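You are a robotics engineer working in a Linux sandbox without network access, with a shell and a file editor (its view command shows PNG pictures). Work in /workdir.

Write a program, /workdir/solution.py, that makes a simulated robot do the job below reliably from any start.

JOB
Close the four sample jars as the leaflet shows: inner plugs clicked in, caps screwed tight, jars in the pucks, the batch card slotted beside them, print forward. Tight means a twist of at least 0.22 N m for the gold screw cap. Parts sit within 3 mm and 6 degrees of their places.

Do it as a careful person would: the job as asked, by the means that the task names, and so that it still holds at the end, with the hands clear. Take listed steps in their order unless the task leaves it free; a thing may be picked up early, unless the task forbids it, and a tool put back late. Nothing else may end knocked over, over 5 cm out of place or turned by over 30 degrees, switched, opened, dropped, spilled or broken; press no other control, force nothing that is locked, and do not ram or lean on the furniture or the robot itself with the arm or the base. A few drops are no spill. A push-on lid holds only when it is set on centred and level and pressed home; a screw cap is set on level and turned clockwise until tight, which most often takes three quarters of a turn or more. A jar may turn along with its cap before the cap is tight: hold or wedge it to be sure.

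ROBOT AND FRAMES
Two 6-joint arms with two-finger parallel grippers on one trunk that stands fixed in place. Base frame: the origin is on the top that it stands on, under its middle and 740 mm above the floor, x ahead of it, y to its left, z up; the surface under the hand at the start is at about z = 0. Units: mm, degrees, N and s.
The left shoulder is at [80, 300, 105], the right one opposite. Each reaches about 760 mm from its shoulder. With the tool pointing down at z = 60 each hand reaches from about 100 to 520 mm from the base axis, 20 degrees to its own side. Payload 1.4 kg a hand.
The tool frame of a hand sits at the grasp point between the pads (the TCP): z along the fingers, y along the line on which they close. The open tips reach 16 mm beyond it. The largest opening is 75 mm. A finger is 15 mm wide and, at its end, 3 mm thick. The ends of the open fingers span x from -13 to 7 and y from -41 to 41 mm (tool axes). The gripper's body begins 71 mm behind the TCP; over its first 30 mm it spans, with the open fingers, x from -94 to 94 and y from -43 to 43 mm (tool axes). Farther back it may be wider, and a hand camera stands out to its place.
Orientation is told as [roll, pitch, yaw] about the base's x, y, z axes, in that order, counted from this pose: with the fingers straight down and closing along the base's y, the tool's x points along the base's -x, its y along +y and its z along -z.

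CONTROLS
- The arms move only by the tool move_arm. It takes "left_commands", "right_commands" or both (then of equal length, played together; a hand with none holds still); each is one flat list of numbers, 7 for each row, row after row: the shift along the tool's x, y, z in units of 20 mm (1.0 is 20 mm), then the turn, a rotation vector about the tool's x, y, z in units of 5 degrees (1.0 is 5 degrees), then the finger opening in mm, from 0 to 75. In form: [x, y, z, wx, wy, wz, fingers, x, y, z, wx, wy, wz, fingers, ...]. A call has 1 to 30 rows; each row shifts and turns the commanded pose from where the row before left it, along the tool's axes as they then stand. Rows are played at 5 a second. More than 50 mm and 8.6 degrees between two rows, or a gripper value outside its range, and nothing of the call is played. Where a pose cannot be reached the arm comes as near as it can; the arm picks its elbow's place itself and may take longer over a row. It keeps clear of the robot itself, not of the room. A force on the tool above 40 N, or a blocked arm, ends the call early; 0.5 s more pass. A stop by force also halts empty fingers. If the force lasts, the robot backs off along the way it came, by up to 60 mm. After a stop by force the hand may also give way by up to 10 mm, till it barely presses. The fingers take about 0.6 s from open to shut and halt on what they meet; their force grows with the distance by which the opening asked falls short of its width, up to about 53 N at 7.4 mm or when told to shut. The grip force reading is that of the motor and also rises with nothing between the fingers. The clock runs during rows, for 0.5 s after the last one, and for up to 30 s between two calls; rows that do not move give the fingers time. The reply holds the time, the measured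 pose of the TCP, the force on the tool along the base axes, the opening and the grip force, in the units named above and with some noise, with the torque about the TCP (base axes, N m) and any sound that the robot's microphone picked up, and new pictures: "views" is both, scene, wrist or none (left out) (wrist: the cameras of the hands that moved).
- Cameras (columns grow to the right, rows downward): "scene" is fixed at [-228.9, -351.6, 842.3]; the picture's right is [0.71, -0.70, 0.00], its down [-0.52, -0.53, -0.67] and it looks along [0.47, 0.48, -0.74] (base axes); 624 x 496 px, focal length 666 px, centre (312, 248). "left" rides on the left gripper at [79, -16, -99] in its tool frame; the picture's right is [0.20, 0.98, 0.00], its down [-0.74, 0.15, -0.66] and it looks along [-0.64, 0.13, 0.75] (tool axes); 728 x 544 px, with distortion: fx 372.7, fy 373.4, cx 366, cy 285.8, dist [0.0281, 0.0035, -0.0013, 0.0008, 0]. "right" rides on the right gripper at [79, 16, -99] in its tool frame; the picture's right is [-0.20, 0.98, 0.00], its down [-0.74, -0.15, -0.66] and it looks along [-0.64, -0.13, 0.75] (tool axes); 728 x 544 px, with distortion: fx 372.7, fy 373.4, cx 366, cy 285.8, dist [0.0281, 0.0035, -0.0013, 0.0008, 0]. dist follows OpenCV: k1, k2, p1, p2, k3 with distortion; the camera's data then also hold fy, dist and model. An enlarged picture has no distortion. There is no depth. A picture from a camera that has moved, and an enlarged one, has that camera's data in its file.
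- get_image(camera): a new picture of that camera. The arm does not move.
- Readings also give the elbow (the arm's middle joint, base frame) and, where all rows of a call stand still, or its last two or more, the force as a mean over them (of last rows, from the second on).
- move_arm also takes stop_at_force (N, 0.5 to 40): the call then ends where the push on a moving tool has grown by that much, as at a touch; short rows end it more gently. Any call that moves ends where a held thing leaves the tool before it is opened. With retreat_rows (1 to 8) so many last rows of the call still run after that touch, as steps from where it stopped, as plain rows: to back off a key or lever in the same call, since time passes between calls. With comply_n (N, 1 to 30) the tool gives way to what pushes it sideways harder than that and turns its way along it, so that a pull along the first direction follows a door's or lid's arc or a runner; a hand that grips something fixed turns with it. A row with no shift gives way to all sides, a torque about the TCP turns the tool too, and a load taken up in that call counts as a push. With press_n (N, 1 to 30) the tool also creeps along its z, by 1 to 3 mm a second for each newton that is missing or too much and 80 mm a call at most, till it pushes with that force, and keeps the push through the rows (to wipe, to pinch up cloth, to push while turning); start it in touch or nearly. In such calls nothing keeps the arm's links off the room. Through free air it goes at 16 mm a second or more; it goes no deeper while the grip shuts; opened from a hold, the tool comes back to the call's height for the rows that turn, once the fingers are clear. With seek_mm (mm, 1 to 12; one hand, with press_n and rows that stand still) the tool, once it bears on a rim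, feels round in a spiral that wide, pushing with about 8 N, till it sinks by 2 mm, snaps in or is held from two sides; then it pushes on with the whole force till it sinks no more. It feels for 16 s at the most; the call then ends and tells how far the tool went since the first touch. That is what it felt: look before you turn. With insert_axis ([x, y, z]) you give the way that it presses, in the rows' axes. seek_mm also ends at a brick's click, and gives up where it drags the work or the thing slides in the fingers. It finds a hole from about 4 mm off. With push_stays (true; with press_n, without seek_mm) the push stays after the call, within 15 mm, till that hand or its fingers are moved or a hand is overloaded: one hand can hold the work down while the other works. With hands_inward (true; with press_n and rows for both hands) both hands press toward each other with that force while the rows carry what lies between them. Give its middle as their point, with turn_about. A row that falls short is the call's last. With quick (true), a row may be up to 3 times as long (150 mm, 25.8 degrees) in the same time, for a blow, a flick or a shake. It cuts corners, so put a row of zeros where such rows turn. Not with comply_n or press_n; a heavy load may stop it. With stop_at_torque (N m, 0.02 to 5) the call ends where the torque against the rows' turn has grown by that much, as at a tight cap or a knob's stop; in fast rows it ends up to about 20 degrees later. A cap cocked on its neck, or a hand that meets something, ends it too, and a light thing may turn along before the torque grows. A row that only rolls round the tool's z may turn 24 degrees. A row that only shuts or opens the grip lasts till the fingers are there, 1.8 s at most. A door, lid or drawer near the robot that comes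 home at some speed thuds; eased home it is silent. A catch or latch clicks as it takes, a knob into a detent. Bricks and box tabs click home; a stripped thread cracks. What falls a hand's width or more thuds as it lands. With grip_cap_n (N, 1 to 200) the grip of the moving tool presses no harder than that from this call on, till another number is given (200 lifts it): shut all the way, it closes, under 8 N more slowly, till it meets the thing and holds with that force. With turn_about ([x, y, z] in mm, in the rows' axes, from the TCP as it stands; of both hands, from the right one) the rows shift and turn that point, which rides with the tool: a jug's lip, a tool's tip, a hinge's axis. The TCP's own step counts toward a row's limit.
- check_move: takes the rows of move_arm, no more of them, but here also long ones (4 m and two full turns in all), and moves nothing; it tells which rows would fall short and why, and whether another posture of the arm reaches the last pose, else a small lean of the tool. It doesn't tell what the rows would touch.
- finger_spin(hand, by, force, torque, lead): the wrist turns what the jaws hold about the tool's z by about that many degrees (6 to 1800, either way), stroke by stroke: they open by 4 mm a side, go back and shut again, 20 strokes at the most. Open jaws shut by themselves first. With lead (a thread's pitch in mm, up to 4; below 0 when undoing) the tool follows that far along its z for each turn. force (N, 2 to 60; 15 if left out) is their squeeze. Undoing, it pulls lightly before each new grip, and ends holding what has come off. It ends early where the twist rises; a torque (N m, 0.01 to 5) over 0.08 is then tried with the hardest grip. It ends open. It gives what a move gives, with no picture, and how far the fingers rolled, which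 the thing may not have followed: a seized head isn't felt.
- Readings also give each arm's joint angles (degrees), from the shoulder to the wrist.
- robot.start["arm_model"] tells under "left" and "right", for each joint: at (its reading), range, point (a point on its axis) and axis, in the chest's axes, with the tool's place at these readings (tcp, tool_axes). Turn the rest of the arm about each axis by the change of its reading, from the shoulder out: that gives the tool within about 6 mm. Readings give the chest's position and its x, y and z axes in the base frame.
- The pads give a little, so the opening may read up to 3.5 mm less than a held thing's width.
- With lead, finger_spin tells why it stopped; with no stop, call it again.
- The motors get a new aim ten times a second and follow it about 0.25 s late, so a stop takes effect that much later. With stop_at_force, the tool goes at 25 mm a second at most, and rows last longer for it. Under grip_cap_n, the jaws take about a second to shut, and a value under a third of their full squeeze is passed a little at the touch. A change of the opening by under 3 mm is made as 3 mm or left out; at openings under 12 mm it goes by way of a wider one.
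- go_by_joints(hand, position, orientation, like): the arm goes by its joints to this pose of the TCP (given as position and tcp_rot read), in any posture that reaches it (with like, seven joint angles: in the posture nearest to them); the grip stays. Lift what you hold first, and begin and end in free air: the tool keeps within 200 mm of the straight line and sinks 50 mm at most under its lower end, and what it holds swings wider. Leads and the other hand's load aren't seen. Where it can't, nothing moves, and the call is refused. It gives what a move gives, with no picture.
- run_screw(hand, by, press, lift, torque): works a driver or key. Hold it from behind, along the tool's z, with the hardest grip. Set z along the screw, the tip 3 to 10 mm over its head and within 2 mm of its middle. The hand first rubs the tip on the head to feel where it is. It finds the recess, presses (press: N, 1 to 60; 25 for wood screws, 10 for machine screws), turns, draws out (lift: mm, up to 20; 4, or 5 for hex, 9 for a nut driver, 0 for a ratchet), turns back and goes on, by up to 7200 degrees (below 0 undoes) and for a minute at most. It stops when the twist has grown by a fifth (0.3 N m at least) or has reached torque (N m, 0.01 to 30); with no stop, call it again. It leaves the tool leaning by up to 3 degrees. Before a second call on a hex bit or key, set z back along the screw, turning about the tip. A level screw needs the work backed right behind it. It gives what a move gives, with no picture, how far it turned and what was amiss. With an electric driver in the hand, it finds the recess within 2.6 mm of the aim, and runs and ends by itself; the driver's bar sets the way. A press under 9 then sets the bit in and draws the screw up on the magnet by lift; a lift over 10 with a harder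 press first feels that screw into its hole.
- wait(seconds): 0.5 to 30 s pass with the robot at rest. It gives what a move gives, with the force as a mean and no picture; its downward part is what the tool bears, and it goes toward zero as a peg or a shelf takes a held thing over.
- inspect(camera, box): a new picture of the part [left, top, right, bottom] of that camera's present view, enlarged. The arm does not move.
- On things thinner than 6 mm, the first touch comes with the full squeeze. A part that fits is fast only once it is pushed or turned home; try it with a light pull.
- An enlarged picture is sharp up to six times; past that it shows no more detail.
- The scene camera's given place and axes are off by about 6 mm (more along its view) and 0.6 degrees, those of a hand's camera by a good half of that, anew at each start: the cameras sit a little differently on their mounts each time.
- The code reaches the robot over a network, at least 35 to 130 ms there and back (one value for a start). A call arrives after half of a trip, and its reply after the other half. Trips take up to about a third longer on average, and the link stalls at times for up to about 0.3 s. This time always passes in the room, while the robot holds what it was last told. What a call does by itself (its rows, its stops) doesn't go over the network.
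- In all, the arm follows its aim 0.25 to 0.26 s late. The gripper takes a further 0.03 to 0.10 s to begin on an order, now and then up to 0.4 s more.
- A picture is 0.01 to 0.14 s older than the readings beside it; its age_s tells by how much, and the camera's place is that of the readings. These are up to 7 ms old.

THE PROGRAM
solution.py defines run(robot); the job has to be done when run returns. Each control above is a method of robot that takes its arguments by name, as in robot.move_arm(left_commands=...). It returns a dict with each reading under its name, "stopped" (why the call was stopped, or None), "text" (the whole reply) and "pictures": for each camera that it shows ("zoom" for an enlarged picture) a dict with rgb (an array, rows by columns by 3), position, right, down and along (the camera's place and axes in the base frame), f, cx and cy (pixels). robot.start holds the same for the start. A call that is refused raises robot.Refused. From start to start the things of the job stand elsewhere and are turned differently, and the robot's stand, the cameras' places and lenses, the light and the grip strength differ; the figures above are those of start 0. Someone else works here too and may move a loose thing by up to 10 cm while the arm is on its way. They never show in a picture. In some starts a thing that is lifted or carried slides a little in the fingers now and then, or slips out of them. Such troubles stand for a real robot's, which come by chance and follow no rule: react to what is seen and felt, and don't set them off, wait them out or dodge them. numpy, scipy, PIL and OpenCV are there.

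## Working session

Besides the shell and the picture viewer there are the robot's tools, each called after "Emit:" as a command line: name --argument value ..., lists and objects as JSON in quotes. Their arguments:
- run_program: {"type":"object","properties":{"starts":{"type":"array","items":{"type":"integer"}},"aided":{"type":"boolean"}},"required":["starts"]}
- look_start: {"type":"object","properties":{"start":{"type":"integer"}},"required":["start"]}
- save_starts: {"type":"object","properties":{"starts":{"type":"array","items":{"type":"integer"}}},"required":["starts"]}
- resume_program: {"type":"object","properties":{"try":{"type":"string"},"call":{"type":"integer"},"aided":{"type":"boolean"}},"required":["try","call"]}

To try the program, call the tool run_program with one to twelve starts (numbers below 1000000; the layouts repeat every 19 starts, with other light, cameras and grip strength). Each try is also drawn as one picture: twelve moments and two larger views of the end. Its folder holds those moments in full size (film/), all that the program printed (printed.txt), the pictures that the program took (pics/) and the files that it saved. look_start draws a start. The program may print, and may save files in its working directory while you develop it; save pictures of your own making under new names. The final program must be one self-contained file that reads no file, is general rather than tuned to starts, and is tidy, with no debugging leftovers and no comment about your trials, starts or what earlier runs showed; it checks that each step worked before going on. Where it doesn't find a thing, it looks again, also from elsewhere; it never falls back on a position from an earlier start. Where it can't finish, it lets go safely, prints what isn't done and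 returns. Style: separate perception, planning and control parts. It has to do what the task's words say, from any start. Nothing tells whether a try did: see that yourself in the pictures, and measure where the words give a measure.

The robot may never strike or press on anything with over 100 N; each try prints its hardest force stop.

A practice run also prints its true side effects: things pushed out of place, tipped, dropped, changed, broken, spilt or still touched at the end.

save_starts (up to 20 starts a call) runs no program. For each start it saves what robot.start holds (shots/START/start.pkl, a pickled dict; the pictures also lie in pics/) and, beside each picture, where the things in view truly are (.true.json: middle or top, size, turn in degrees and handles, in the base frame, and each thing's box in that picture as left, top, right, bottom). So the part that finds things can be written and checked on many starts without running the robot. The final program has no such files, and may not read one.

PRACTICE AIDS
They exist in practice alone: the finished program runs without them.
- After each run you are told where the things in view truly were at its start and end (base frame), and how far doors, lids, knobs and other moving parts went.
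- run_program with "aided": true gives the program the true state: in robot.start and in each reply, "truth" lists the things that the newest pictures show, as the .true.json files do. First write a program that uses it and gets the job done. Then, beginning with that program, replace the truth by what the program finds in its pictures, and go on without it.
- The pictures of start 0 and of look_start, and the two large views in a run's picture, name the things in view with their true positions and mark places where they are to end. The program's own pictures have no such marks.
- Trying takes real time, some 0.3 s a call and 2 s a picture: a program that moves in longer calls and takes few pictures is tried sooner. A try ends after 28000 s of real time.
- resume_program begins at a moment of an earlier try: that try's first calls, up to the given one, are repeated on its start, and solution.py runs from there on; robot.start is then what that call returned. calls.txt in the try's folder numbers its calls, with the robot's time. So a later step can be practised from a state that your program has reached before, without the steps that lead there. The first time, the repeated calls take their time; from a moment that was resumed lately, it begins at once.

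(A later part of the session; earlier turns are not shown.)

```bash
cd /workdir && cat src/40_calibration.py src/50_scene.py src/70_arm.py
```

```text
# ---------------------------------------------- where a hand and its camera truly are

class Calibration:
    """Kalman filter for the difference between an arm's readings and its true pose.

    The state holds the joints' zero errors, their sag under the arm's weight, their
    play, and small twists of the arm's base and of the hand on the wrist.
    """

    ZERO, SAG, PLAY, BASE, HAND = slice(0, 6), slice(6, 9), slice(9, 15), slice(15, 21), slice(21, 27)
    PLAY_DEGREES = np.array([0.12, 0.08, 0.08, 0.15, 0.15, 0.15])

    def __init__(self, kinematics):
        self.kinematics = kinematics
        self.state = np.zeros(27)
        self.state[self.SAG] = 0.35, 0.35, 0.15
        self.covariance = spread(0.5, 0.5, 0.6, 3, 2, 2.5, 0.3, 0.3, 0.3, *self.PLAY_DEGREES,
                                 25, 25, 2.5, 0.3, 0.3, 2.5, 0.6, 0.6, 0.6, 0.4, 0.4, 0.4)
        self.angles = kinematics.zero.copy()

    def _joint_errors(self, angles, state):
        tool, points, axes = self.kinematics.chain(angles)
        masses = ((points[3], 1.0), ((points[5] + tool[:3, 3]) / 2, 1.0))
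        errors = state[self.ZERO] + state[self.PLAY]
        for joint in (1, 2, 3):
            moment = sum(np.cross(at - points[joint], -mass * UP) @ axes[joint] for at, mass in masses)
            errors[joint] += state[self.SAG][joint - 1] * moment / (700.0, 500.0, 150.0)[joint - 1]
        return errors

    def _base(self, state):
        base = pose(self.kinematics.base)
        return base @ twist_pose(state[self.BASE]) @ inverse(base)

    def true_pose(self, reading, state=None):
        state = self.state if state is None else state
        angles = self.kinematics.solve(reading)[0]
        tool = self.kinematics.chain(angles + self._joint_errors(angles, state))[0]
        return self._base(state) @ tool @ twist_pose(state[self.HAND])

    def reading_for(self, tool):
        """The pose that the arm has to read for the hand to be truly at `tool`."""
        reading = tool
        for _ in range(3):
            reading = reading @ inverse(self.true_pose(reading)) @ tool
        return reading

    def posture_for(self, tool):
        """Roughly the joint angles that put the hand truly at `tool`, and their margin."""
        unbent = inverse(self._base(self.state)) @ tool @ twist_pose(-self.state[self.HAND])
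        return self.kinematics.solve(unbent, self.state[self.ZERO])

    def _sensitivity(self, reading):
        here = self.true_pose(reading)
        return np.array([twist_between(here, self.true_pose(reading, self.state + 0.01 * unit)) / 0.01
                         for unit in np.eye(len(self.state))]).T

    def uncertainty(self, reading, place):
        """Covariance of where the hand's camera will see a place, as a twist in that place's axes."""
        sensitivity = twist_transfer(inverse(place) @ self.true_pose(reading)) @ self._sensitivity(reading)
        return sensitivity @ self.covariance @ sensitivity.T

    def moved_to(self, reading):
        """A joint that has turned may lie anywhere in its play again."""
        angles = self.kinematics.solve(reading)[0]
        kept = np.ones(len(self.state))
        kept[self.PLAY] = np.exp(-np.abs(angles - self.angles) / 12.0 - 0.02)
        self.angles = angles
        self.state *= kept
        self.covariance *= np.outer(kept, kept)
        self.covariance[self.PLAY, self.PLAY] += np.diag((1 - kept[self.PLAY] ** 2) * self.PLAY_DEGREES ** 2)

    def learn(self, reading, place, in_tool, information, least_error):
        """Take in that a known place was seen at a pose in the tool's frame.

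        `information` is that of the fit and `least_error` the covariance of what a fit
        cannot tell, both in the place's axes.
        """
        information = information - information @ np.linalg.solve(information + np.linalg.inv(least_error), information)
        transfer = twist_transfer(inverse(in_tool))
        information = transfer.T @ information @ transfer
        prior, weight = self.state.copy(), np.linalg.inv(self.covariance)
        for _ in range(3):
            sensitivity = self._sensitivity(reading)
            miss = twist_between(self.true_pose(reading), place @ inverse(in_tool))
            self.covariance = np.linalg.inv(weight + sensitivity.T @ information @ sensitivity)
            self.state = self.state + self.covariance @ (sensitivity.T @ information @ miss + weight @ (prior - self.state))


class HandView(View):
    """A picture of a hand's camera, placed in the world by that arm's calibration."""

    def __init__(self, picture, calibration, reading, tool_in_camera, width):
        super().__init__(picture)
        self.calibration, self.reading, self.tool_in_camera = calibration, reading, tool_in_camera
        self.hidden = hand_mask(self, tool_in_camera, width)
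        self._place_camera()

    def _place_camera(self):
        self.tool = self.calibration.true_pose(self.reading)
        self.pose = self.tool @ inverse(self.tool_in_camera)

    def in_tool(self, fit):
        return inverse(self.tool_in_camera) @ fit.in_camera

    def measure(self, outline_for, place, slack, focus=(0, 0, 0)):
        """Fit a thing that stands about `slack` (deviations of a twist) from a place."""
        deviations = np.sqrt(np.diag(self.calibration.uncertainty(self.reading, place @ pose(focus))))
        spans = np.clip(3 * np.hypot(deviations[:3], slack[:3]), 2.0, 24.0)
        covariance = 4 * self.calibration.uncertainty(self.reading, place) + spread(*slack)
        fitter, guess = EdgeFitter(self, outline_for), inverse(self.pose) @ place
        return fitter.refine(guess, covariance, fitter.search(guess, spans, spans.max() / 8))

    def measure_held(self, outline_for, in_tool, slack):
        """Fit a thing that the fingers hold: at a pose in the tool's frame, or slid by about `slack`."""
        fitter, guess, spans = EdgeFitter(self, outline_for), self.tool_in_camera @ in_tool, 2.5 * np.array(slack[:3])
        unmoved = fitter.refine(guess, spread(*slack) / 9.0, reaches=(3.0, 2.0, 2.0, 1.5))
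        slid = fitter.refine(guess, spread(*slack), fitter.search(guess, spans, spans.max() / 8))
        return slid if slid.count > 1.08 * unmoved.count else unmoved

    def trust(self, fit, place, least_error, focus=(0, 0, 0)):
        """Correct the arm's calibration, given that the fitted thing truly stands at a place."""
        focus = pose(focus)
        transfer = twist_transfer(focus)
        self.calibration.learn(self.reading, place @ focus, self.in_tool(fit) @ focus,
                               transfer.T @ fit.information @ transfer, spread(*least_error))
        self._place_camera()


# ------------------------------------------------------------ what is where

# What a fit cannot tell of a thing's pose. A loose thing may stand anywhere, but stands upright.
RACK_ERROR = (0.15, 0.15, 0.25, 0.1, 0.1, 0.05)
STANDING_ERROR = (1e3, 1e3, 0.6, 0.8, 0.8, 1e3)
CARD_ERROR = (1e3, 1e3, 0.8, 2.0, 1e3, 1e3)


def cylinders_around(kind, part):
    """Upright cylinders (x, y, radius, top) that hold a part."""
    top = part[2, 3] + kind.height
    if kind is CARD:
        return [(*apply(part, [0, y, 0])[:2], 5.0, top) for y in range(-27, 28, 6)]
    return [(*part[:2, 3], kind.radius, top)]


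def cylinders_under(kind, part):
    """The same for what a part is laid out on: the card's stand, a plug's corner of its board."""
    if kind is CARD:
        return [(*apply(part, [0, y, 0])[:2], 25.0, STAND_HEIGHT) for y in (-24, 0, 24)]
    return [(*part[:2, 3], 47.0, PEDESTAL_HEIGHT)] if part[2, 3] == PEDESTAL_HEIGHT else []


class Scene:
    """The rack, what has been put into it, and the loose things around it."""

    def __init__(self):
        self.rack = None
        self.things = []
        self.seated = []        # (kind, index of its place in the rack)
        self.emptied = []       # cylinders around the stands that parts were taken from

    def of_kind(self, kind):
        return [thing for thing in self.things if thing.kind is kind]

    def unaccounted(self, kind):
        return kind.count - len(self.of_kind(kind)) - sum(each is kind for each, _ in self.seated)

    def seat(self, kind, index):
        """Where a part belongs; the card's print then faces the rack's front."""
        return self.rack @ pose((SLOT if kind is CARD else PUCKS[index]) + kind.seat * UP)

    def on_rack(self, point, border=0.0):
        x, y, _ = apply(inverse(self.rack), point)
        return abs(x) < RACK_HALF_WIDTH + border and RACK_ENDS[0] - border < y < RACK_ENDS[1] + border

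    def obstacles(self, but=None):
        """Upright cylinders (x, y, radius, top) around everything, except what stands at one place."""
        groups = [(thing.position, cylinders_around(thing.kind, thing.pose) + cylinders_under(thing.kind, thing.pose))
                  for thing in self.things]
        groups += [(self.seat(*each)[:3, 3], cylinders_around(each[0], raised(self.seat(*each), 2.0))) for each in self.seated]
        groups += [(cylinder[:2], [cylinder]) for cylinder in self.emptied]
        if self.rack is not None:
            groups += [(centre, [(*centre[:2], 44.0, PUCK_TOP)]) for centre in apply(self.rack, PUCKS)]
            block = apply(self.rack, [SLOT + [0, y, 0] for y in range(-28, 29, 14)])
            groups.append((block[2], [(x, y, 10.0, SLOT_TOP) for x, y, _ in block]))
        kept = [cylinder for centre, group in groups if but is None or gap(centre, but) > 20.0 for cylinder in group]
        return np.array(kept).reshape(-1, 4)

    # ---- the rack as the landmark of both hands

    def acquire(self, view):
        """Search the whole picture for the rack; its first sighting fixes the world's frame."""
        fit = find_rack(view)
        if fit and self.rack is None:
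            seen = view.pose @ fit.in_camera
            upright = turn_vector(levelled(seen, 0.0)[:3, :3] @ seen[:3, :3].T)
            self.rack = levelled(turned_about(seen, view.tool[:3, 3], upright), 0.0)
        if fit:
            view.trust(fit, self.rack, RACK_ERROR)
        return fit is not None

    def locate(self, view, in_the_way=()):
        """Correct an arm's calibration by the part of the rack that its camera sees."""
        cylinders = [(*PUCKS[index][:2], CAP_RADIUS + 1, PUCK_FLOOR + 1, kind.seat + kind.height + 2)
                     for kind, index in self.seated if kind is not CARD]
        for thing in [*self.things, *in_the_way]:
            part = inverse(self.rack) @ thing.pose
            cylinders += [(x, y, radius + 2, part[2, 3] - 2, top + 2) for x, y, radius, top in cylinders_around(thing.kind, part)]
        middle = apply(inverse(self.rack), view.tool[:3, 3])
        focus = min(PUCKS + [SLOT], key=lambda place: gap(place, middle)) + PUCK_TOP * UP
        fit = view.measure(lambda eye: rack_outline(eye, cylinders), self.rack, (0.5, 0.5, 0.5, 0.2, 0.2, 0.2), focus)
        if fit.good(0.6, 70):
            view.trust(fit, self.rack, RACK_ERROR, focus)
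        return fit.good(0.6, 70)

    # ---- loose things

    def take_in(self, view):
        """Note the loose things that a picture shows."""
        area, seen = area_around(view.pose[:3, 3], 450.0), []
        for kind in KINDS:
            if sum(each is kind for each, _ in self.seated) == kind.count:
                continue
            if kind is CARD:
                seen += find_card(view, area)
            else:
                seen += [thing for height in {kind.stands_at, 0.0} for thing in find_round_parts(view, kind, area, height)]
        self.things = distinct(self.things + [thing for thing in seen if not self.on_rack(thing.position)])

    def confirm(self, view, thing):
        """Measure a thing from close by; tells whether it is still about where it was."""
        card = thing.kind is CARD
        fit = view.measure(thing.kind.outline, thing.pose, (3, 3, 0.3, 0.2, 1.5, 4) if card else (3, 3, 0.3, 0.2, 0.2, 0.01))
        if not fit.good(thing.kind.least_support - 0.1, 30):
            return False
        height = thing.position[2]
        view.trust(fit, levelled(view.pose @ fit.in_camera, height), CARD_ERROR if card else STANDING_ERROR)
        thing.pose = levelled(view.pose @ fit.in_camera, height)
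        return True

    def measure_seated(self, view, kind, index):
        """The pose of the part that lies at or about a place in the rack, or None if none shows there."""
        yaw = 2.0 if kind is CARD else 0.01
        snug, loose = (view.measure(kind.outline, self.seat(kind, index), (*[shift] * 3, tilt, tilt, yaw))
                       for shift, tilt in ((0.8, 1.0), (3.0, 6.0)))
        fit = loose if loose.count > 1.08 * snug.count else snug
        return view.pose @ fit.in_camera if fit.good(kind.least_support - 0.1, 30) else None

    def lies_well(self, part, kind, index):
        """Whether a measured part is level and down at its place, as far as a picture can tell."""
        seat, (aside, above, tilt) = self.seat(kind, index), kind.seen_within
        return gap(part[:3, 3], seat[:3, 3]) < aside and part[2, 3] < seat[2, 3] + above and tilt_of(part) < tilt

    def take_away(self, thing):
        self.things.remove(thing)
        self.emptied += cylinders_under(thing.kind, thing.pose)


# =============================================================================
# Control: one arm
# =============================================================================

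class Trouble(Exception):
    """A step did not work out; the message says what was seen or felt."""


class Link:
    """The robot's controls, and the newest readings that came back from them."""

    def __init__(self, robot):
        self.robot, self.latest = robot, robot.start
        self.sounds = []

    def call(self, control, **arguments):
        try:
            reply = getattr(self.robot, control)(**arguments)
        except self.robot.Refused as refusal:
            raise Trouble(f"{control} was refused: {refusal}") from refusal
        if "left_position" in reply:
            self.latest = reply
        self.sounds += [line for line in reply["text"].splitlines() if line.startswith("heard")]
        return reply

    def heard(self, *sounds):
        """Whether one of these sounds was heard since this was last asked."""
        lines, self.sounds = self.sounds, []
        return any(sound in line for sound in sounds for line in lines)


def rows_through(start, waypoints, opening, stride, swing):
    """Rows of move_arm that lead from one pose through others, in straight lines."""
    rows = []
    for target in waypoints:
        twist = twist_between(start, target)
        count = max(1, math.ceil(np.linalg.norm(twist[:3]) / stride), math.ceil(np.linalg.norm(twist[3:]) / swing))
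        for k in range(count):
            shift = turn(twist[3:] * k / count).T @ twist[:3] / count
            rows.append([*(shift / 20.0), *(twist[3:] / count / 5.0), opening])
        start = target
    return rows


@dataclass
class Load:
    """What a hand holds, its pose in the tool's frame, and where it was taken from."""
    kind: Kind
    in_tool: np.ndarray
    origin: np.ndarray


class Arm:
    """Moves one hand to true poses, and takes its camera's pictures."""

    MOST_ROWS = 30
    MOST_NUDGE = 14.0
    STIFFNESS = np.array([80.0, 80.0, 80.0, 10.0, 10.0, 10.0])      # N m per radian

    def __init__(self, link, side):
        self.link, self.side = link, side
        self.kinematics = Kinematics(link.latest, side)
        self.calibration = Calibration(self.kinematics)
        self.foot = self.kinematics.base
        self.aim = self.reading
        self.opening = WIDEST
        self.load = None
        self.lost = None        # the kind of part that has just slipped out
        self.parked = False
        self.tool_in_camera = inverse(View(link.latest["pictures"][side]).told_pose) @ self.reading

    # ---- readings

    def value(self, name):
        return self.link.latest[f"{self.side}_{name}"]

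    @property
    def reading(self):
        angles = Rotation.from_euler("xyz", self.value("tcp_rot"), degrees=True)
        return pose(self.value("position"), angles.as_matrix() @ FINGERS_DOWN)

    @property
    def tool(self):
        return self.calibration.true_pose(self.reading)

    @property
    def width(self):
        return self.value("width")

    @property
    def held(self):
        """The pose of the part in the fingers."""
        return self.tool @ self.load.in_tool

    def twist_about(self, point):
        """The torque that resists a clockwise turn about the upright through a point (N m)."""
        lever = (self.tool[:3, 3] - point) / 1000.0
        return (self.value("ft_torque") + np.cross(lever, self.value("force")))[2]

    # ---- what the arm can do

    def margin(self, tool):
        """Degrees that the joints keep from their limits with the hand at a true pose."""
        return self.calibration.posture_for(tool)[1]

    def could_follow(self, tools):
        """Ask the robot whether the hand can pass through these poses without meeting the robot itself."""
        tools = tools[::-math.ceil(len(tools) / 20)][:0:-1] + tools[-3:]
        rows = rows_through(self.aim, [self.calibration.reading_for(tool) for tool in tools], self.opening, 1e3, 180.0)
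        return "fall short" not in self._send("check_move", rows)["text"]

    def loaded(self, reading, force, torque=(0, 0, 0)):
        """The command under which the soft joints, held at a reading, exert a force and torque."""
        angles = self.kinematics.solve(reading)[0]
        tool, points, axes = self.kinematics.chain(angles)
        moments = ((np.cross(tool[:3, 3] - points, force) / 1000.0 + torque) * axes).sum(1)
        return self.kinematics.chain(angles + np.degrees(moments / self.STIFFNESS))[0]

    # ---- moves

    def _send(self, control, rows, **options):
        return self.link.call(control, **{f"{self.side}_commands": [float(n) for row in rows for n in row]}, **options)

    def _play(self, waypoints, stride=40.0, rest=0, **options):
        """Command the readings to pass through these poses; raises Trouble if they do not get through."""
        rows = rows_through(self.aim, waypoints, self.opening, stride, 8.0) + [[0] * 6 + [self.opening]] * rest
        for first in range(0, len(rows), self.MOST_ROWS):
            reply = self._send("move_arm", rows[first:first + self.MOST_ROWS], **options)
            self.calibration.moved_to(self.reading)
            stopped = reply["stopped"] or ("could not reach a pose" if "as far as the arm can" in reply["text"] else "")
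            if self.load and ("left the tool" in stopped or self.width < self.load.kind.grip_width / 4):
                self.lost, self.load = self.load.kind, None
                stopped = f"lost the {self.lost.name}"
            if stopped:
                self.aim = self.reading
                raise Trouble(f"the {self.side} arm {stopped}")
        self.aim = waypoints[-1] if waypoints else self.aim

    def move(self, *tools, **options):
        """Straight lines through true poses."""
        self._play([self.calibration.reading_for(tool) for tool in tools], **options)

    def push(self, tools, force, **options):
        """Pass through true poses while exerting a force."""
        self._play([self.loaded(self.calibration.reading_for(tool), force) for tool in tools], **options)

    def settle(self, tool, within=0.9):
        """In free air, nudge the aim until friction leaves the hand at a true pose, and go on from there."""
        target, first_aim = self.calibration.reading_for(tool), self.aim
        for _ in range(6):
            if max(distance_and_angle(self.reading, target)) < within:
                break
            nudged = self.aim @ twist_pose(0.55 * twist_between(self.reading, target))
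            if distance_and_angle(first_aim, nudged)[0] > self.MOST_NUDGE:
                self._play([first_aim])
                raise Trouble(f"something is in the way of the {self.side} hand")
            self._play([nudged])
        self.aim = target

    def set_fingers(self, opening, force=None):
        self.opening = opening
        self._play([], rest=2, **({"grip_cap_n": force} if force else {}))

    # ---- the hand's camera

    def look(self):
        picture = self.link.call("get_image", camera=self.side)["pictures"][self.side]
        return HandView(picture, self.calibration, self.reading, self.tool_in_camera, self.width)

    def find_fingers(self, view):
        """Learn from a picture of the open fingers how the camera sits on the hand."""
        outline = fingers_outline(self.width)
        fitter = EdgeFitter(view, lambda eye: outline)
        first = fitter.search(self.tool_in_camera, (9, 9, 9), 1.0)
        fit = fitter.refine(self.tool_in_camera, spread(4, 4, 4, 0.3, 0.3, 0.3), first)
        if fit.good(0.6, 60):
            self.tool_in_camera = fit.in_camera
        return fit.good(0.6, 60)
```

```bash
cd /workdir && cat src/80_hands.py
```

```text
# =============================================================================
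# Control: looking for things, picking them up and setting them down
# =============================================================================

class Hands:
    """The two arms, of which one works while the other is parked."""

    LOOK_HEIGHT = 75.0      # over a grip, for a first look at what is to be gripped

    def __init__(self, robot):
        self.link = Link(robot)
        self.arms = [Arm(self.link, side) for side in ("left", "right")]
        self.scene = Scene()

    def nearest(self, place):
        return min(self.arms, key=lambda arm: gap(place[:3, 3], arm.foot))

    def holding(self, kind):
        return next((arm for arm in self.arms if arm.load and arm.load.kind is kind), None)

    # ---- free moves

    def park(self, arm):
        if not arm.parked:
            arm.move(*route(arm, self.scene, lookout_pose(arm, RESTING)))
            arm.parked = True

    def make_way_for(self, arm):
        for other in self.arms:
            if other is not arm:
                self.park(other)

    def can_go(self, arm, goal, *then):
        """Whether the robot lets the hand travel to a goal, and on through some poses."""
        self.make_way_for(arm)
        return arm.could_follow(route(arm, self.scene, goal) + list(then))

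    def travel(self, arm, tool):
        self.make_way_for(arm)
        arm.parked = False
        arm.move(*route(arm, self.scene, tool), rest=1)
        if distance_and_angle(arm.tool, tool)[0] > 6.0:
            arm.settle(tool, within=3.0)

    def rise(self, arm, height, axis=None):
        """Straight up; where reach needs it the hand leans, about an axis if one is given."""
        heights = np.linspace(0.0, height, 4)[1:]
        arm.move(*(leaned_into_reach(arm, raised(arm.tool, z), axis)[0] for z in heights), stride=16.0, rest=1)

    # ---- looking

    def look(self, arm):
        """A picture by which the arm's calibration has been corrected, where it shows the rack."""
        view = arm.look()
        self.scene.locate(view)
        return view

    def views_of(self, place, standoff):
        """Pictures of a place from one side after another, taken by the nearer hand."""
        arm = self.nearest(place)
        for further in (0.0, 50.0, -50.0):
            tool = viewpoint(arm, place[:3, 3], standoff, further)
            if tool is not None and self.can_go(arm, tool):
                arm.opening = WIDEST
                self.travel(arm, tool)
                yield self.look(arm)

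    def calibrate(self):
        """Each hand finds its own fingers and then the rack."""
        for arm in self.arms:
            fingers_found = arm.find_fingers(View(self.link.robot.start["pictures"][arm.side]))
            for tool in rack_viewpoints(arm, self.scene):
                self.travel(arm, tool)
                fingers_found = fingers_found or arm.find_fingers(arm.look())
                if self.scene.acquire(arm.look()):
                    break
            else:
                raise Trouble(f"the {arm.side} hand's camera did not find the rack")

    def survey(self, done, aside=0.0):
        """Look over the table from one place after another until `done()` holds."""
        for arm, lookout in itertools.product(self.arms, LOOKOUTS):
            if not done():
                arm.opening = WIDEST
                self.travel(arm, lookout_pose(arm, lookout, aside))
                self.scene.take_in(self.look(arm))

    def look_for(self, kind, place, first_view=None):
        """Look round a place until every part of a kind is accounted for again."""
        for view in itertools.chain([first_view] if first_view else [], self.views_of(place, 170.0)):
            self.scene.take_in(view)
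            if self.scene.unaccounted(kind) <= 0:
                return

    def find(self, kind):
        """Make sure that a loose thing of a kind is known."""
        for aside in (0.0, 17.0):
            self.survey(lambda: self.scene.of_kind(kind), aside)
        if not self.scene.of_kind(kind):
            raise Trouble(f"no loose {kind.name} is to be seen")

    def sight(self, arm, thing):
        """Measure a thing under the hand; if it has been moved, look for it and raise Trouble."""
        view = self.look(arm)
        if not self.scene.confirm(view, thing):
            self.scene.things.remove(thing)
            self.look_for(thing.kind, thing.pose, view)
            raise Trouble(f"a {thing.kind.name} was no longer where it had been seen")

    # ---- picking up

    def can_pick(self, transfer):
        """Whether the robot lets the hand get to a grip, and a little past it."""
        arm, stance = transfer.arm, transfer.stance
        over, down = (leaned_into_reach(arm, stance.tool(height))[0] for height in (self.LOOK_HEIGHT, 0.0))
        return self.can_go(arm, over, down, shifted(down, -5.0 * direction(bearing(down[:3, 3] - arm.foot))))

    def lower_round(self, arm, tools):
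        """Lower the open fingers round something, and check that they got down."""
        arm.move(*tools, stride=8.0)
        if arm.tool[2, 3] < tools[-1][2, 3] + 8.0:
            arm.settle(tools[-1])
        if arm.tool[2, 3] > tools[-1][2, 3] + 3.5:
            raise Trouble("the fingers met something on their way down")

    def shut_on(self, arm, kind, force):
        """Shut the fingers, and check that they stop at the width of a kind of part."""
        arm.set_fingers(0.0, force)
        width = arm.width
        if not max(kind.grip_width / 4, kind.grip_width - 4.5) < width < kind.grip_width + 1.5:
            arm.set_fingers(kind.grip_opening)
            raise Trouble(f"the fingers shut to {width:.1f} mm, which is no {kind.name}")

    def take(self, arm, thing, part):
        self.shut_on(arm, thing.kind, thing.kind.grip_force)
        arm.load = Load(thing.kind, inverse(arm.tool) @ part, thing.pose)
        self.scene.take_away(thing)

    def pick_round(self, transfer):
        arm, thing, stance = transfer.arm, transfer.thing, transfer.stance
        hover, arm.opening = finger_hover(thing.kind), thing.kind.grip_opening
        self.travel(arm, leaned_into_reach(arm, stance.tool(self.LOOK_HEIGHT))[0])
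        self.sight(arm, thing)
        stance.part[:3, 3] = thing.position
        arm.move(stance.tool(hover + 10.0), stance.tool(hover), stride=20.0)
        self.sight(arm, thing)
        stance.part[:3, 3] = thing.position
        arm.settle(stance.tool(hover), within=1.8)
        self.lower_round(arm, [stance.tool()])
        self.take(arm, thing, stance.part)
        arm.move(stance.tool(hover), stride=10.0)

    def pick_card(self, transfer):
        arm, card, stance = transfer.arm, transfer.thing, transfer.stance
        arm.opening = CARD.grip_opening
        for height in (self.LOOK_HEIGHT, 55.0):
            self.travel(arm, *card_path(arm, stance, [height]))
            self.sight(arm, card)
            stance.part = card.pose
        arm.settle(*card_path(arm, stance, [55.0]), within=1.8)
        self.lower_round(arm, card_path(arm, stance, [40.0, 25.0, 12.0, 0.0]))
        self.take(arm, card, card.pose)
        arm.load.in_tool = between_pads(arm.load.in_tool)
        arm.move(*card_path(arm, stance, [6.0, 12.0, 20.0, 32.0]), stride=5.0)

    # ---- carrying and setting down

    def watch_load(self, arm):
        """Measure how the held part sits in the fingers, and the arm against the rack."""
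        load, view = arm.load, arm.look()
        if load.kind is CARD:
            fit = view.measure_held(lambda eye: card_outline(eye, 0.0), load.in_tool, (0.4, 2.5, 2.5, 4, 0.4, 0.4))
        else:
            fit = view.measure_held(load.kind.outline, load.in_tool, (2, 2, 3, 4, 4, 0.01))
        if fit.good(0.5, 25):
            load.in_tool = view.in_tool(fit)
        self.scene.locate(view, [Thing(load.kind, view.tool @ load.in_tool, 1.0)])

    def hold_over(self, arm, place, height):
        """Bring the held part over a place, looking until the aim holds; returns the stance there."""
        def aim():
            stance = Stance(0.0, place, inverse(arm.load.in_tool))
            return card_path(arm, stance, [height], True)[0] if arm.load.kind is CARD else stance.tool(height)
        self.travel(arm, leaned_into_reach(arm, raised(aim(), 12.0))[0])
        self.watch_load(arm)
        for _ in range(4):
            aimed = arm.calibration.reading_for(aim())
            arm.move(aim(), stride=15.0, rest=1)
            self.watch_load(arm)
            if max(distance_and_angle(aimed, arm.calibration.reading_for(aim()))) < 1.5:
                break
        return Stance(0.0, place, inverse(arm.load.in_tool))

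    def set_down_round(self, arm, place, stroke=0.0):
        """Set the held round part down at a place, still gripping it; returns the stance there."""
        kind, grip = arm.load.kind, inverse(arm.load.in_tool)
        entry, lowest = (kind.entry, kind.lowered_to) if self.scene.on_rack(place[:3, 3]) else (4.0, -2.0)
        stances = stances_at(arm, self.scene, place, grip, kind.grip_opening, entry + HOVER, stroke, least_margin=1.0)
        stance = next((each for each in stances if self.can_go(arm, each.tool(entry + HOVER), each.tool())), None)
        if stance is None:
            raise Trouble(f"the {arm.side} hand cannot set the {kind.name} down as it holds it")
        for _ in range(3):
            stance = self.hold_over(arm, stance.part, entry + HOVER)
            arm.move(stance.tool(entry + 3.5))
            arm.settle(stance.tool(entry + 3.5))
            arm.move(stance.tool(lowest), stride=4.0, rest=1)
            if arm.held[2, 3] < place[2, 3] + kind.proud and gap(arm.held[:3, 3], place[:3, 3]) < 2.2:
                return stance
            arm.move(stance.tool(entry + HOVER), stride=10.0)
        raise Trouble(f"the {kind.name} did not go down into its place")

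    def insert_card(self, arm, slot):
        """Lower the held card into a slot, feeling along the slot if the card stands on an end of it."""
        stance = self.hold_over(arm, slot, CARD.entry + HOVER)
        for along in (0.0, 1.5, -1.5, 3.0, -3.0):
            stance.part = slot @ pose([0.0, along, 0.0])
            over, *way_in = card_path(arm, stance, [CARD.entry + 3.5, 10.0, 5.0, CARD.lowered_to], True)
            arm.move(over, stride=10.0)
            arm.settle(over)
            arm.move(*way_in, stride=4.0, rest=1)
            if arm.held[2, 3] < slot[2, 3] + CARD.proud:
                return
        arm.move(over, stride=10.0)
        raise Trouble("the card did not go into the slot")

    def let_go(self, arm):
        """Open the fingers and lift them clear of what they held."""
        kind, arm.load = arm.load.kind, None
        arm.set_fingers(16.0 if kind is CARD else kind.grip_opening)
        self.rise(arm, max(45.0, finger_hover(kind) + 10.0), np.cross(arm.tool[:3, 1], UP) if kind is CARD else None)

    def put_on_table(self, arm, spot):
        stance = self.set_down_round(arm, spot)
        self.scene.things.append(Thing(arm.load.kind, stance.part, 0.5))
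        self.let_go(arm)

    def put_aside(self, arm):
        """Free a hand: the card goes back into its stand, another part onto the bare table."""
        load = arm.load
        if load.kind is CARD:
            self.insert_card(arm, load.origin)
            self.scene.things.append(Thing(CARD, load.origin, 0.5))
            self.let_go(arm)
            return
        spots = free_spots(self.scene, load.kind, lambda spot: stretch(arm, spot) + 10.0 * gap(spot, arm.tool[:3, 3]))
        for spot in spots[:40:4]:
            if stances_at(arm, self.scene, spot, inverse(load.in_tool), load.kind.grip_opening, 2 * HOVER):
                self.put_on_table(arm, spot)
                return
        raise Trouble(f"there is no room to put the {load.kind.name} down")

    def fetch(self, kind, place):
        """Pick up a thing of a kind with a hand that can take it to a place; returns that arm."""
        for _ in range(3):
            if self.holding(kind):
                return self.holding(kind)
            self.find(kind)
            transfers = (card_transfers if kind is CARD else round_transfers)(self.arms, self.scene, kind, place)
            transfer = next((each for each in transfers if self.can_pick(each)), None)
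            if transfer is None:
                self.scene.things = [thing for thing in self.scene.things if thing.kind is not kind]
                raise Trouble(f"no hand gets at a {kind.name}")
            (self.pick_card if kind is CARD else self.pick_round)(transfer)
            if transfer.place is not place:
                self.put_on_table(transfer.arm, transfer.place)
        raise Trouble(f"no hand gets a {kind.name} to its place")

    # ---- after trouble

    def recover(self):
        """Put down what a hand still holds, lift the hands clear, and look for what they have lost."""
        for arm in self.arms:
            if arm.load and arm.load.kind is not CARD:
                self.put_aside(arm)
            elif not arm.load and not arm.parked:
                arm.set_fingers(max(arm.opening, min(WIDEST, arm.width + 12.0)))
                self.rise(arm, max(10.0, TRAVEL_HEIGHT - arm.tool[2, 3]))
            if arm.lost:
                kind, arm.lost = arm.lost, None
                self.look_for(kind, levelled(arm.tool, 0.0))
```

```bash
cd /workdir && cat src/90_job.py dev/debug.py dev/showlog.py dev/rv.py dev/ed.py dev/lib.py
```

```text
# =============================================================================
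# The job, in the leaflet's order
# =============================================================================

TIGHT = 0.22                # N m
SLANT = 30.0                # degrees by which a push from the upright wedges a jar in its puck


class Job:
    """Jars into the pucks, plugs, caps, card. Each step checks its result and may be tried again."""

    TRIES = 6
    PLUG_FORCES = (0, 16, 22, 27, 31, 35, 38)
    RUNNING_FORCES = (14, 14, 14)
    TIGHTENING_FORCES = (36, 36, 38, 38, 38)

    def __init__(self, robot):
        self.hands = Hands(robot)
        self.scene, self.link = self.hands.scene, self.hands.link
        self.undone = []

    def do(self):
        self.hands.calibrate()
        self.hands.survey(lambda: all(self.scene.unaccounted(kind) <= 0 for kind in KINDS))
        pucks = range(len(PUCKS))
        for what, step in (("jar", self.set_jar), ("plug", self.fit_plug), ("cap", self.screw_cap)):
            pucks = [index for index in pucks if self.attempt(f"the {what} of puck {index + 1}", step, index)]
        self.attempt("the batch card", self.slot_card)

    def attempt(self, what, step, *arguments):
        for _ in range(self.TRIES):
            try:
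                step(*arguments)
                return True
            except Trouble as trouble:
                reason = trouble
                print(f"{what}: {reason}")
            with contextlib.suppress(Trouble):
                self.hands.recover()
        self.undone.append(f"{what} ({reason})")
        return False

    def finish(self):
        """Leave the hands empty and clear, and tell what is not done."""
        for arm in self.hands.arms:
            with contextlib.suppress(Trouble):
                if arm.load:
                    self.hands.put_aside(arm)
            with contextlib.suppress(Trouble):
                self.hands.park(arm)
        for what in self.undone:
            print(f"Not done: {what}")

    # ---- checking a place in the rack

    def find_at_seat(self, arm, kind, index):
        """The pose of the part at a place in the rack; if it looks amiss, it is looked at from other sides."""
        views = itertools.chain([self.hands.look(arm)], self.hands.views_of(self.scene.seat(kind, index), 130.0))
        amiss = []
        for view in views:
            part = self.scene.measure_seated(view, kind, index)
            if part is not None and self.scene.lies_well(part, kind, index):
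                return part
            amiss += [] if part is None else [part]
            if len(amiss) == (1 if kind is PLUG else 2):
                break
        if not amiss:
            self.scene.seated.remove((kind, index))
            self.hands.look_for(kind, levelled(self.scene.seat(kind, index), 0.0))
            raise Trouble(f"the {kind.name} is not to be seen at its place")
        return amiss[-1]

    def check_seated(self, arm, kind, index):
        """A part that does not lie well counts as loose again, and is the next to be picked up."""
        part = self.find_at_seat(arm, kind, index)
        if not self.scene.lies_well(part, kind, index):
            self.scene.seated.remove((kind, index))
            self.scene.things.append(Thing(kind, part, 1.0))
            raise Trouble(f"the {kind.name} does not lie well at its place")

    def stand_over(self, kind, index, leans, strokes=(0.0,)):
        """Bring the nearer hand over a part in the rack; returns the arm, its stance and the stroke it has room for."""
        seat = self.scene.seat(kind, index)
        arm = self.hands.nearest(seat)
        for stroke, lean in itertools.product(strokes, leans):
            grip = grip_in_part(kind, lean)
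            for stance in stances_at(arm, self.scene, seat, grip, kind.grip_opening, finger_hover(kind), stroke):
                arm.opening = kind.grip_opening
                self.hands.travel(arm, leaned_into_reach(arm, stance.tool(45.0))[0])
                return arm, stance, stroke
        raise Trouble(f"no hand gets at the {kind.name}")

    # ---- jars

    def set_jar(self, index):
        seat = self.scene.seat(JAR, index)
        arm = self.hands.nearest(seat)
        if (JAR, index) not in self.scene.seated:
            arm = self.hands.fetch(JAR, seat)
            self.hands.set_down_round(arm, seat)
            self.scene.seated.append((JAR, index))
            self.hands.let_go(arm)
        self.check_seated(arm, JAR, index)

    # ---- plugs

    def fit_plug(self, index):
        if (PLUG, index) not in self.scene.seated:
            seat = self.scene.seat(PLUG, index)
            arm = self.hands.fetch(PLUG, seat)
            self.link.heard()
            self.hands.set_down_round(arm, seat)
            self.scene.seated.append((PLUG, index))
            self.hands.let_go(arm)
        for _ in range(4):
            arm, stance, _ = self.stand_over(PLUG, index, (12, 19, 26, 33))
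            plug = self.find_at_seat(arm, PLUG, index)
            if self.scene.lies_well(plug, PLUG, index):
                return self.press_plug(arm, stance)
            self.straighten_plug(arm, stance, plug)
        raise Trouble("the plug does not lie level in the jar's mouth")

    def fingertip_over(self, arm, stance, point):
        """Shut the fingers and hold their tip just over a point; returns the pose in which it touches."""
        rotation = stance.tool()[:3, :3]
        touching = pose(point - rotation @ TIP_CORNERS[0], rotation)
        if distance_and_angle(arm.tool, touching)[1] > 10.0:
            self.hands.travel(arm, leaned_into_reach(arm, raised(touching, 40.0))[0])
        arm.set_fingers(0.0, 10.0)
        arm.move(raised(touching, HOVER + 3.0), stride=15.0)
        arm.settle(raised(touching, HOVER + 3.0), within=1.3)
        return touching

    def straighten_plug(self, arm, stance, plug):
        """Press the raised side of a crooked plug down on the jar's rim, and draw the plug into the mouth."""
        offset = (plug[:3, 3] - stance.part[:3, 3]) * [1, 1, 0]
        raised_side = direction(bearing(offset - 17.0 * plug[:3, 2]))
        point = stance.part[:3, 3] + offset + 15.0 * raised_side + (PLUG.entry + PLUG_HEIGHT) * UP
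        flat = self.fingertip_over(arm, stance, point)
        centred = shifted(flat, -offset - 1.5 * raised_side - 3.5 * UP)
        arm.push([flat], -2.0 * UP, stride=3.0, rest=1)
        arm.push([centred], -2.0 * UP - 1.5 * raised_side, stride=1.5, rest=1)
        arm.move(raised(centred, 3 * HOVER), stride=6.0)

    def press_plug(self, arm, stance):
        """Press on the plug's middle with the shut fingers, harder and harder, until it clicks in."""
        touching = self.fingertip_over(arm, stance, apply(stance.part, PLUG_HEIGHT * UP))
        for force in self.PLUG_FORCES:
            arm.push([touching], -force * UP, stride=5.0, rest=1)
            clicked = self.link.heard("snap", "click")
            if clicked:
                break
        arm.move(touching, raised(touching, 2 * HOVER), stride=12.0)
        if not clicked:
            raise Trouble("the plug did not click in")

    # ---- caps

    def screw_cap(self, index):
        if (CAP, index) not in self.scene.seated:
            seat = self.scene.seat(CAP, index)
            arm = self.hands.fetch(CAP, seat)
            stance = self.hands.set_down_round(arm, seat, stroke=60.0)
            self.scene.seated.append((CAP, index))
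            self.turn_cap(arm, stance, 60.0, -7.0 * UP)
            self.hands.let_go(arm)
        self.tighten_cap(index)

    def turn_cap(self, arm, stance, stroke, force):
        """One clockwise stroke under a push."""
        arm.push([stance.tool()], force, stride=8.0)
        arm.push([stance.tool(0.0, angle) for angle in np.linspace(0.0, stroke, math.ceil(stroke / 6.0))[1:]], force)
        arm.move(stance.tool(0.0, stroke), stride=12.0)

    def feel_twist(self, arm, stance, angles, force, enough=math.inf):
        """Turn clockwise step by step under a push; returns the mean twist felt over the last steps."""
        twists, last = [], angles[0]
        arm.push([stance.tool(0.0, last)], force, stride=8.0)
        for angle in angles[1:]:
            arm.push([stance.tool(0.0, (last + angle) / 2), stance.tool(0.0, angle)], force)
            twists.append(arm.twist_about(stance.part[:3, 3]))
            last = angle
            if len(twists) > 5 and np.mean(twists[-5:]) > enough:
                break
        arm.move(stance.tool(0.0, last), stride=12.0)
        return np.mean(twists[-5:])

    def regrip(self, arm, stance):
        """Take the open fingers back to the beginning of a stroke, and shut them on the cap."""
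        arm.set_fingers(CAP.grip_opening)
        turned = wrapped(bearing(stance.tool()[:3, 1]) - bearing(arm.tool[:3, 1]))
        arm.move(*(stance.tool(0.0, angle) for angle in np.linspace(turned, 0.0, 2 + int(abs(turned) / 7.5))[1:]))
        arm.settle(stance.tool(), within=1.3)
        self.hands.shut_on(arm, CAP, 200.0)

    def tighten_cap(self, index):
        """Screw the cap down, stroke by stroke; a slanting push holds the jar against the wall of its puck."""
        arm, stance, stroke = self.stand_over(CAP, index, (30, 24), (104.0, 80.0, 56.0))
        self.check_seated(arm, CAP, index)
        outward = direction(bearing(stance.part[:3, 3] - arm.foot))
        slanting = math.sin(math.radians(SLANT)) * outward - math.cos(math.radians(SLANT)) * UP
        angles, hover = np.arange(0.0, stroke + 1.0, 8.0), finger_hover(CAP)
        self.hands.travel(arm, stance.tool(hover))
        arm.settle(stance.tool(hover), within=1.8)
        self.hands.lower_round(arm, [stance.tool()])
        friction, twist = self.feel_twist(arm, stance, angles[:8], 0.0 * UP), 0.0
        self.link.heard()
        for force in self.RUNNING_FORCES:
            self.regrip(arm, stance)
            self.turn_cap(arm, stance, stroke, force * slanting)
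        for force in self.TIGHTENING_FORCES:
            if twist < TIGHT + 0.07:
                self.regrip(arm, stance)
                felt = self.feel_twist(arm, stance, angles, force * slanting, friction + TIGHT + 0.07)
                twist = max(twist, felt - friction)
        arm.set_fingers(CAP.grip_opening)
        self.hands.rise(arm, 45.0)
        self.check_seated(arm, CAP, index)
        if self.link.heard("crack"):
            self.undone.append(f"the thread of cap {index + 1}, which cracked")
        elif twist < TIGHT + 0.02:
            raise Trouble(f"the cap took a twist of only {twist:.2f} N m")
        print(f"cap {index + 1} is tight at {twist:.2f} N m")

    # ---- the card

    def slot_card(self):
        slot = self.scene.seat(CARD, 0)
        arm = self.hands.nearest(slot)
        if (CARD, 0) not in self.scene.seated:
            arm = self.hands.fetch(CARD, slot)
            self.hands.insert_card(arm, slot)
            self.scene.seated.append((CARD, 0))
            self.hands.let_go(arm)
        arm.opening = WIDEST
        self.hands.travel(arm, viewpoint(arm, slot[:3, 3] + 40.0 * UP, 110.0, least_lean=15.0))
        self.check_seated(arm, CARD, 0)


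def run(robot):
    job = Job(robot)
    try:
        job.do()
    except Trouble as trouble:
        job.undone.append(f"the job ({trouble})")
    job.finish()


# ---- dev only: tracing by wrapping
import pickle, time as _time, functools, traceback
np.set_printoptions(precision=1, suppress=True, linewidth=200)
_out = open("dev.txt", "w"); _L = [None]; _calls = [0]; _t0 = _time.time(); TRUTH = {}
_print = print
def say(*a):
    _print(f"[{_L[0].latest['t']:.0f} #{_calls[0]}]" if _L[0] else "", *a, file=_out); _out.flush()
def print(*a):
    say("PRINT", *a)
    if "tight at" not in str(a[0]): _print(*a)
def extra(L):
    keep = [l for l in L["text"].splitlines() if not l.startswith(("t:", "left_", "right_", "chest", "truth", "left joints allow", "right joints allow", "stops so far", "picture"))]
    return " / ".join(keep)[:300]
LOG = []
_call = Link.call
def _logged(self, control, **a):
    _L[0] = self; r = _call(self, control, **a); _calls[0] += 1
    if r.get("truth"): TRUTH["t"] = r["truth"]
    if control == "move_arm" and extra(r): say("   *", extra(r))
    LOG.append((control, a, {k: v for k, v in r.items() if k not in ("pictures", "truth")})); return r
Link.call = _logged
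def tr(kind, at, within=45):
    T = [t for t in TRUTH.get("t", []) if t["name"].endswith(kind.name) and gap(t["centre"], at) < within]
    return " ".join(f"T{[round(x) for x in t['centre'][:2]]}z{t['foot_top_z']}t{t['tilt']}y{t['yaw']:.0f}" for t in T)
_n = [0]; VIEWS = []
def wrap(cls, name, after=None, before=None):
    get = (lambda n: globals()[n]) if cls is None else (lambda n: getattr(cls, n))
    f = get(name)
    @functools.wraps(f)
    def g(*a, **k):
        if before: before(*a, **k)
        r = f(*a, **k)
        if after: after(r, *a, **k)
        return r
    if cls is None: globals()[name] = g
    else: setattr(cls, name, g)
_last = {}
def _fit(r, view, outline_for, *a, **k):
    _last["fit"] = r; _last["outline"] = outline_for
wrap(HandView, "measure", _fit); wrap(HandView, "measure_held", _fit)
def overlay(view, tag):
    fit = _last["fit"]; im = cv2.resize(view.rgb, None, fx=1.5, fy=1.5, interpolation=cv2.INTER_CUBIC)
    o = _last["outline"](inverse(fit.in_camera)[:3, 3]); pix = view.pixels(apply(fit.in_camera, o.points))
    for u, v in (pix[view.shows(pix)] + .5) * 1.5 - .5:
        cv2.circle(im, (int(u * 16), int(v * 16)), 10, (255, 0, 0), -1, cv2.LINE_AA, 4)
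    cv2.imwrite(f"o{_calls[0]:04d}_{tag}.jpg", im[..., ::-1])
def sup(): return f"{_last['fit'].support:.2f}/{_last['fit'].count}"
def _look(view, arm):
    _last["view"] = view
    VIEWS.append((_calls[0], arm.side, view.reading, arm.tool_in_camera, arm.width, arm.calibration.state.copy(), arm.calibration.covariance.copy(), None if arm.load is None else (arm.load.kind.name, arm.load.in_tool)))
wrap(Arm, "look", _look)
def things(scene): return " ".join(f"{t.kind.name}({t.position[0]:.0f},{t.position[1]:.0f},{t.position[2]:.0f})" for t in sorted(scene.things, key=lambda t: t.kind.name))
wrap(Scene, "acquire", lambda r, s, v: say("acquire", r, None if s.rack is None else s.rack[:2, 3], v.calibration.state[:6]))
wrap(Scene, "locate", lambda r, *a, **k: _last.update(rack=("R" if r else "r") + sup()))
wrap(Scene, "take_in", lambda r, s, v: say(" take_in", _last.get("rack"), [s.unaccounted(k) for k in KINDS]))
wrap(Hands, "survey", lambda r, h, *a: (say("things", things(h.scene)) if _last.get("things") != things(h.scene) and _last.get("n") != len(VIEWS) else None, _last.update(things=things(h.scene), n=len(VIEWS))), before=lambda h, *a: _last.update(n=len(VIEWS)))
wrap(Hands, "look_for", lambda r, h, *a: say("things", things(h.scene)))
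wrap(Scene, "confirm", lambda r, s, v, t: (say("  confirm", t.kind.name, r, sup(), _last["rack"], t.position, "moved", t.position - _last["was"], tr(t.kind, t.position)), overlay(v, "confirm") if not r or t.kind is CARD else 0), before=lambda s, v, t: _last.update(was=t.position.copy()))
wrap(Scene, "measure_seated", lambda r, s, v, k, i: (say("  seated", k.name, sup(), _last["rack"], None if r is None else twist_between(s.seat(k, i), r), tr(k, s.seat(k, i)[:3, 3])), overlay(v, "seated_" + k.name)))
def _held(r, view, outline, in_tool, slack):
    _last["held"] = f"{sup()} {twist_between(in_tool, view.in_tool(r))}"
    if r.support < 0.7 or slack[0] < 1: overlay(view, "held")
wrap(HandView, "measure_held", _held)
wrap(Hands, "watch_load", lambda r, h, arm: say("  held", _last["held"], _last["rack"], "w", arm.width, "at", apply(arm.held, [0, 0, arm.load.kind.height / 2]), f"t{tilt_of(arm.held):.0f}", tr(arm.load.kind, arm.held[:3, 3], 20)))
def lean_of(g): return -math.degrees(math.atan2(-g[0, 2], -g[2, 2])) if abs(g[1, 2]) < 1e-3 else math.degrees(math.acos(-g[2, 2]))
def _plan(ok, h, r):
    say("PLAN" if ok else "REFUSED", f"{r.arm.side} {r.thing.kind.name} {r.thing.position} -> {r.place[:3, 3]} merit {r.merit:.1f} lean {lean_of(r.stance.grip):.0f} grip {r.stance.grip[:3, 3]} heading {wrapped(bearing(-r.stance.tool()[:3, 0]) - bearing(r.thing.position - r.arm.foot)):.0f}", "" if ok else LOG[-1][2]["text"][:200])
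wrap(Hands, "can_pick", _plan)
wrap(Hands, "take", lambda r, h, arm, t, part: say("  tips at", round(min(apply(arm.tool, TIP_CORNERS)[:, 2]) - part[2, 3], 1)))
wrap(Hands, "shut_on", lambda r, h, arm, *a: say("  grip w", arm.width, arm.value("finger_force")))
wrap(Hands, "set_down_round", lambda r, h, arm, *a, **k: say("  down", twist_between(r.part, arm.tool @ arm.load.in_tool), arm.value("force")))
wrap(Hands, "insert_card", lambda r, j, arm, slot: say("  down", twist_between(slot, arm.tool @ arm.load.in_tool), arm.value("force")))
wrap(Job, "turn_cap", lambda r, j, arm, st, stroke, force, *a: say(f"  turn {stroke:.0f} F{np.linalg.norm(force):.0f}"))
wrap(Job, "feel_twist", lambda r, j, arm, st, angles, force, *a: say(f"  feel F{np.linalg.norm(force):.0f} twist {r:.2f}"))
wrap(Job, "straighten_plug", before=lambda *a: say("  STRAIGHTEN"))
wrap(Job, "stand_over", lambda r, j, kind, *a, **k: say("  stand_over", kind.name, r[0].side, f"lean {lean_of(r[1].grip):.0f} stroke {r[2]} merit {r[1].merit:.1f}"))
wrap(Link, "heard", lambda r, l, *a: say("  snap at", l.latest["left_force"], l.latest["right_force"]) if r else 0)
SNAPS = {}
def snapshot(j):
    sc = j.scene
    return copy.deepcopy(dict(
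        arms=[dict(state=a.calibration.state, covariance=a.calibration.covariance, angles=a.calibration.angles, aim=a.aim, opening=a.opening, parked=a.parked, tool_in_camera=a.tool_in_camera,
                   load=a.load and (a.load.kind.name, a.load.in_tool, a.load.origin)) for a in j.hands.arms],
        rack=sc.rack, things=[(t.kind.name, t.pose, t.quality) for t in sc.things], seated=[(k.name, i) for k, i in sc.seated], emptied=sc.emptied,
        latest={k: v for k, v in j.link.latest.items() if k not in ("pictures", "truth")}))
def _attempt(j, what, *a):
    say("==", what, f"real {_time.time() - _t0:.0f}"); SNAPS[_calls[0]] = (what, snapshot(j))
wrap(Job, "attempt", before=_attempt)
wrap(Hands, "recover", before=lambda h: say("  RECOVER"))
_run = run
def run(robot):
    try: _run(robot)
    except Exception: say(traceback.format_exc()); raise
    finally:
        say("END real", round(_time.time() - _t0)); pickle.dump((dict(robot.start, pictures=None), LOG, VIEWS, SNAPS), open("log.pkl", "wb"))
# usage: showlog.py run side first last
from lib import *
d=glob.glob(f'/workdir/runs/{sys.argv[1]}*')[0]; side=sys.argv[2]
LOG=pickle.load(open(d+'/log.pkl','rb'))[1]
for n in range(int(sys.argv[3]),int(sys.argv[4])+1):
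    c,a,r=LOG[n-1]
    if c!='move_arm': print(n,c,r['text'][:150] if c=='check_move' else ''); continue
    s='left' if 'left_commands' in a else 'right'
    rows=np.array(a[s+'_commands']).reshape(-1,7); R=rd(r,s)[:3,:3]
    print(n,s[0],f"t{r['t']:.1f} rows{len(rows)} d",R@rows[:,:3].sum(0)*20,'rot',rows[:,3:6].sum(0)*5,'f',rows[-1,6],'| pos',r[s+'_position'],'F',r[s+'_force'],'w',r[s+'_width'],r[s+'_finger_force'],r['stopped'] or '')
# replay helper: rebuild the views of a run
from lib import *
class Run:
    def __init__(s,run):
        s.dir=glob.glob(f'/workdir/runs/{run}*')[0]+'/'
        s.start,s.LOG,s.VIEWS=pickle.load(open(s.dir+'log.pkl','rb'))[:3]
        s.pics=[p for p in sorted(glob.glob(s.dir+'pics/*.png'),key=lambda p:int(p.split('/')[-1].split('_')[0])) if not p.split('/')[-1].startswith('000')]
        s.kin={h:Kinematics(s.start,h) for h in('left','right')}
    def view(s,call):
        k=[v[0] for v in s.VIEWS].index(call); c,side,reading,tic,width,state,cov,load=s.VIEWS[k][:8]
        cal=Calibration(s.kin[side]); cal.state=state.copy(); cal.covariance=cov.copy(); cal.angles=s.kin[side].solve(reading)[0]
        v=HandView(loadpic(s.pics[k]),cal,reading,tic,width); v.load=load; v.side=side
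        return v
def sub(f,a,b,n=1):
    s=open(f).read(); assert s.count(a)>=1,(f,a); open(f,'w').write(s.replace(a,b) if n==0 else s.replace(a,b,n))
def between(f,a,b,new):
    s=open(f).read(); i=s.index(a); j=s.index(b,i) if b else len(s); open(f,'w').write(s[:i]+new+s[j:])
G,V,K,C,S,P,A,H,J=[f'/workdir/src/{n}.py' for n in '10_geometry 20_vision 30_parts 40_calibration 50_scene 60_planning 70_arm 80_hands 90_job'.split()]
D='/workdir/dev/debug.py'
import glob,pickle,json,sys,time
sys.path.insert(0,'/workdir/dev')
for _f in sorted(glob.glob('/workdir/src/*.py')): exec(compile(open(_f).read(),_f,'exec'))
from mont import mont
from PIL import Image
def loadpic(f):
    d=json.load(open(f[:-4]+'.json')); d['rgb']=np.array(Image.open(f).convert('RGB')); return d
def rd(L,h): return pose(L[h+'_position'],Rotation.from_euler('xyz',L[h+'_tcp_rot'],degrees=True).as_matrix()@FINGERS_DOWN)
def dots(view,pix,k=1,im=None,col=(255,0,0),gain=1):
    if im is None: im=cv2.resize(np.clip(view.rgb*float(gain),0,255).astype(np.uint8),None,fx=k,fy=k,interpolation=cv2.INTER_CUBIC)
    for u,v in (np.reshape(pix,(-1,2))+.5)*k-.5:
        if abs(u)<5e3 and abs(v)<5e3: cv2.circle(im,(int(u*16),int(v*16)),12,col,-1,cv2.LINE_AA,4)
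    return im
def rays(view,uv):
    K=np.array([[view.focal[0],0,view.centre[0]],[0,view.focal[1],view.centre[1]],[0,0,1]])
    n=cv2.undistortPoints(np.array(uv,float).reshape(-1,1,2),K,view.distortion)[:,0]
    return np.c_[n,np.ones(len(n))]
np.set_printoptions(precision=2,suppress=True,linewidth=170)
```

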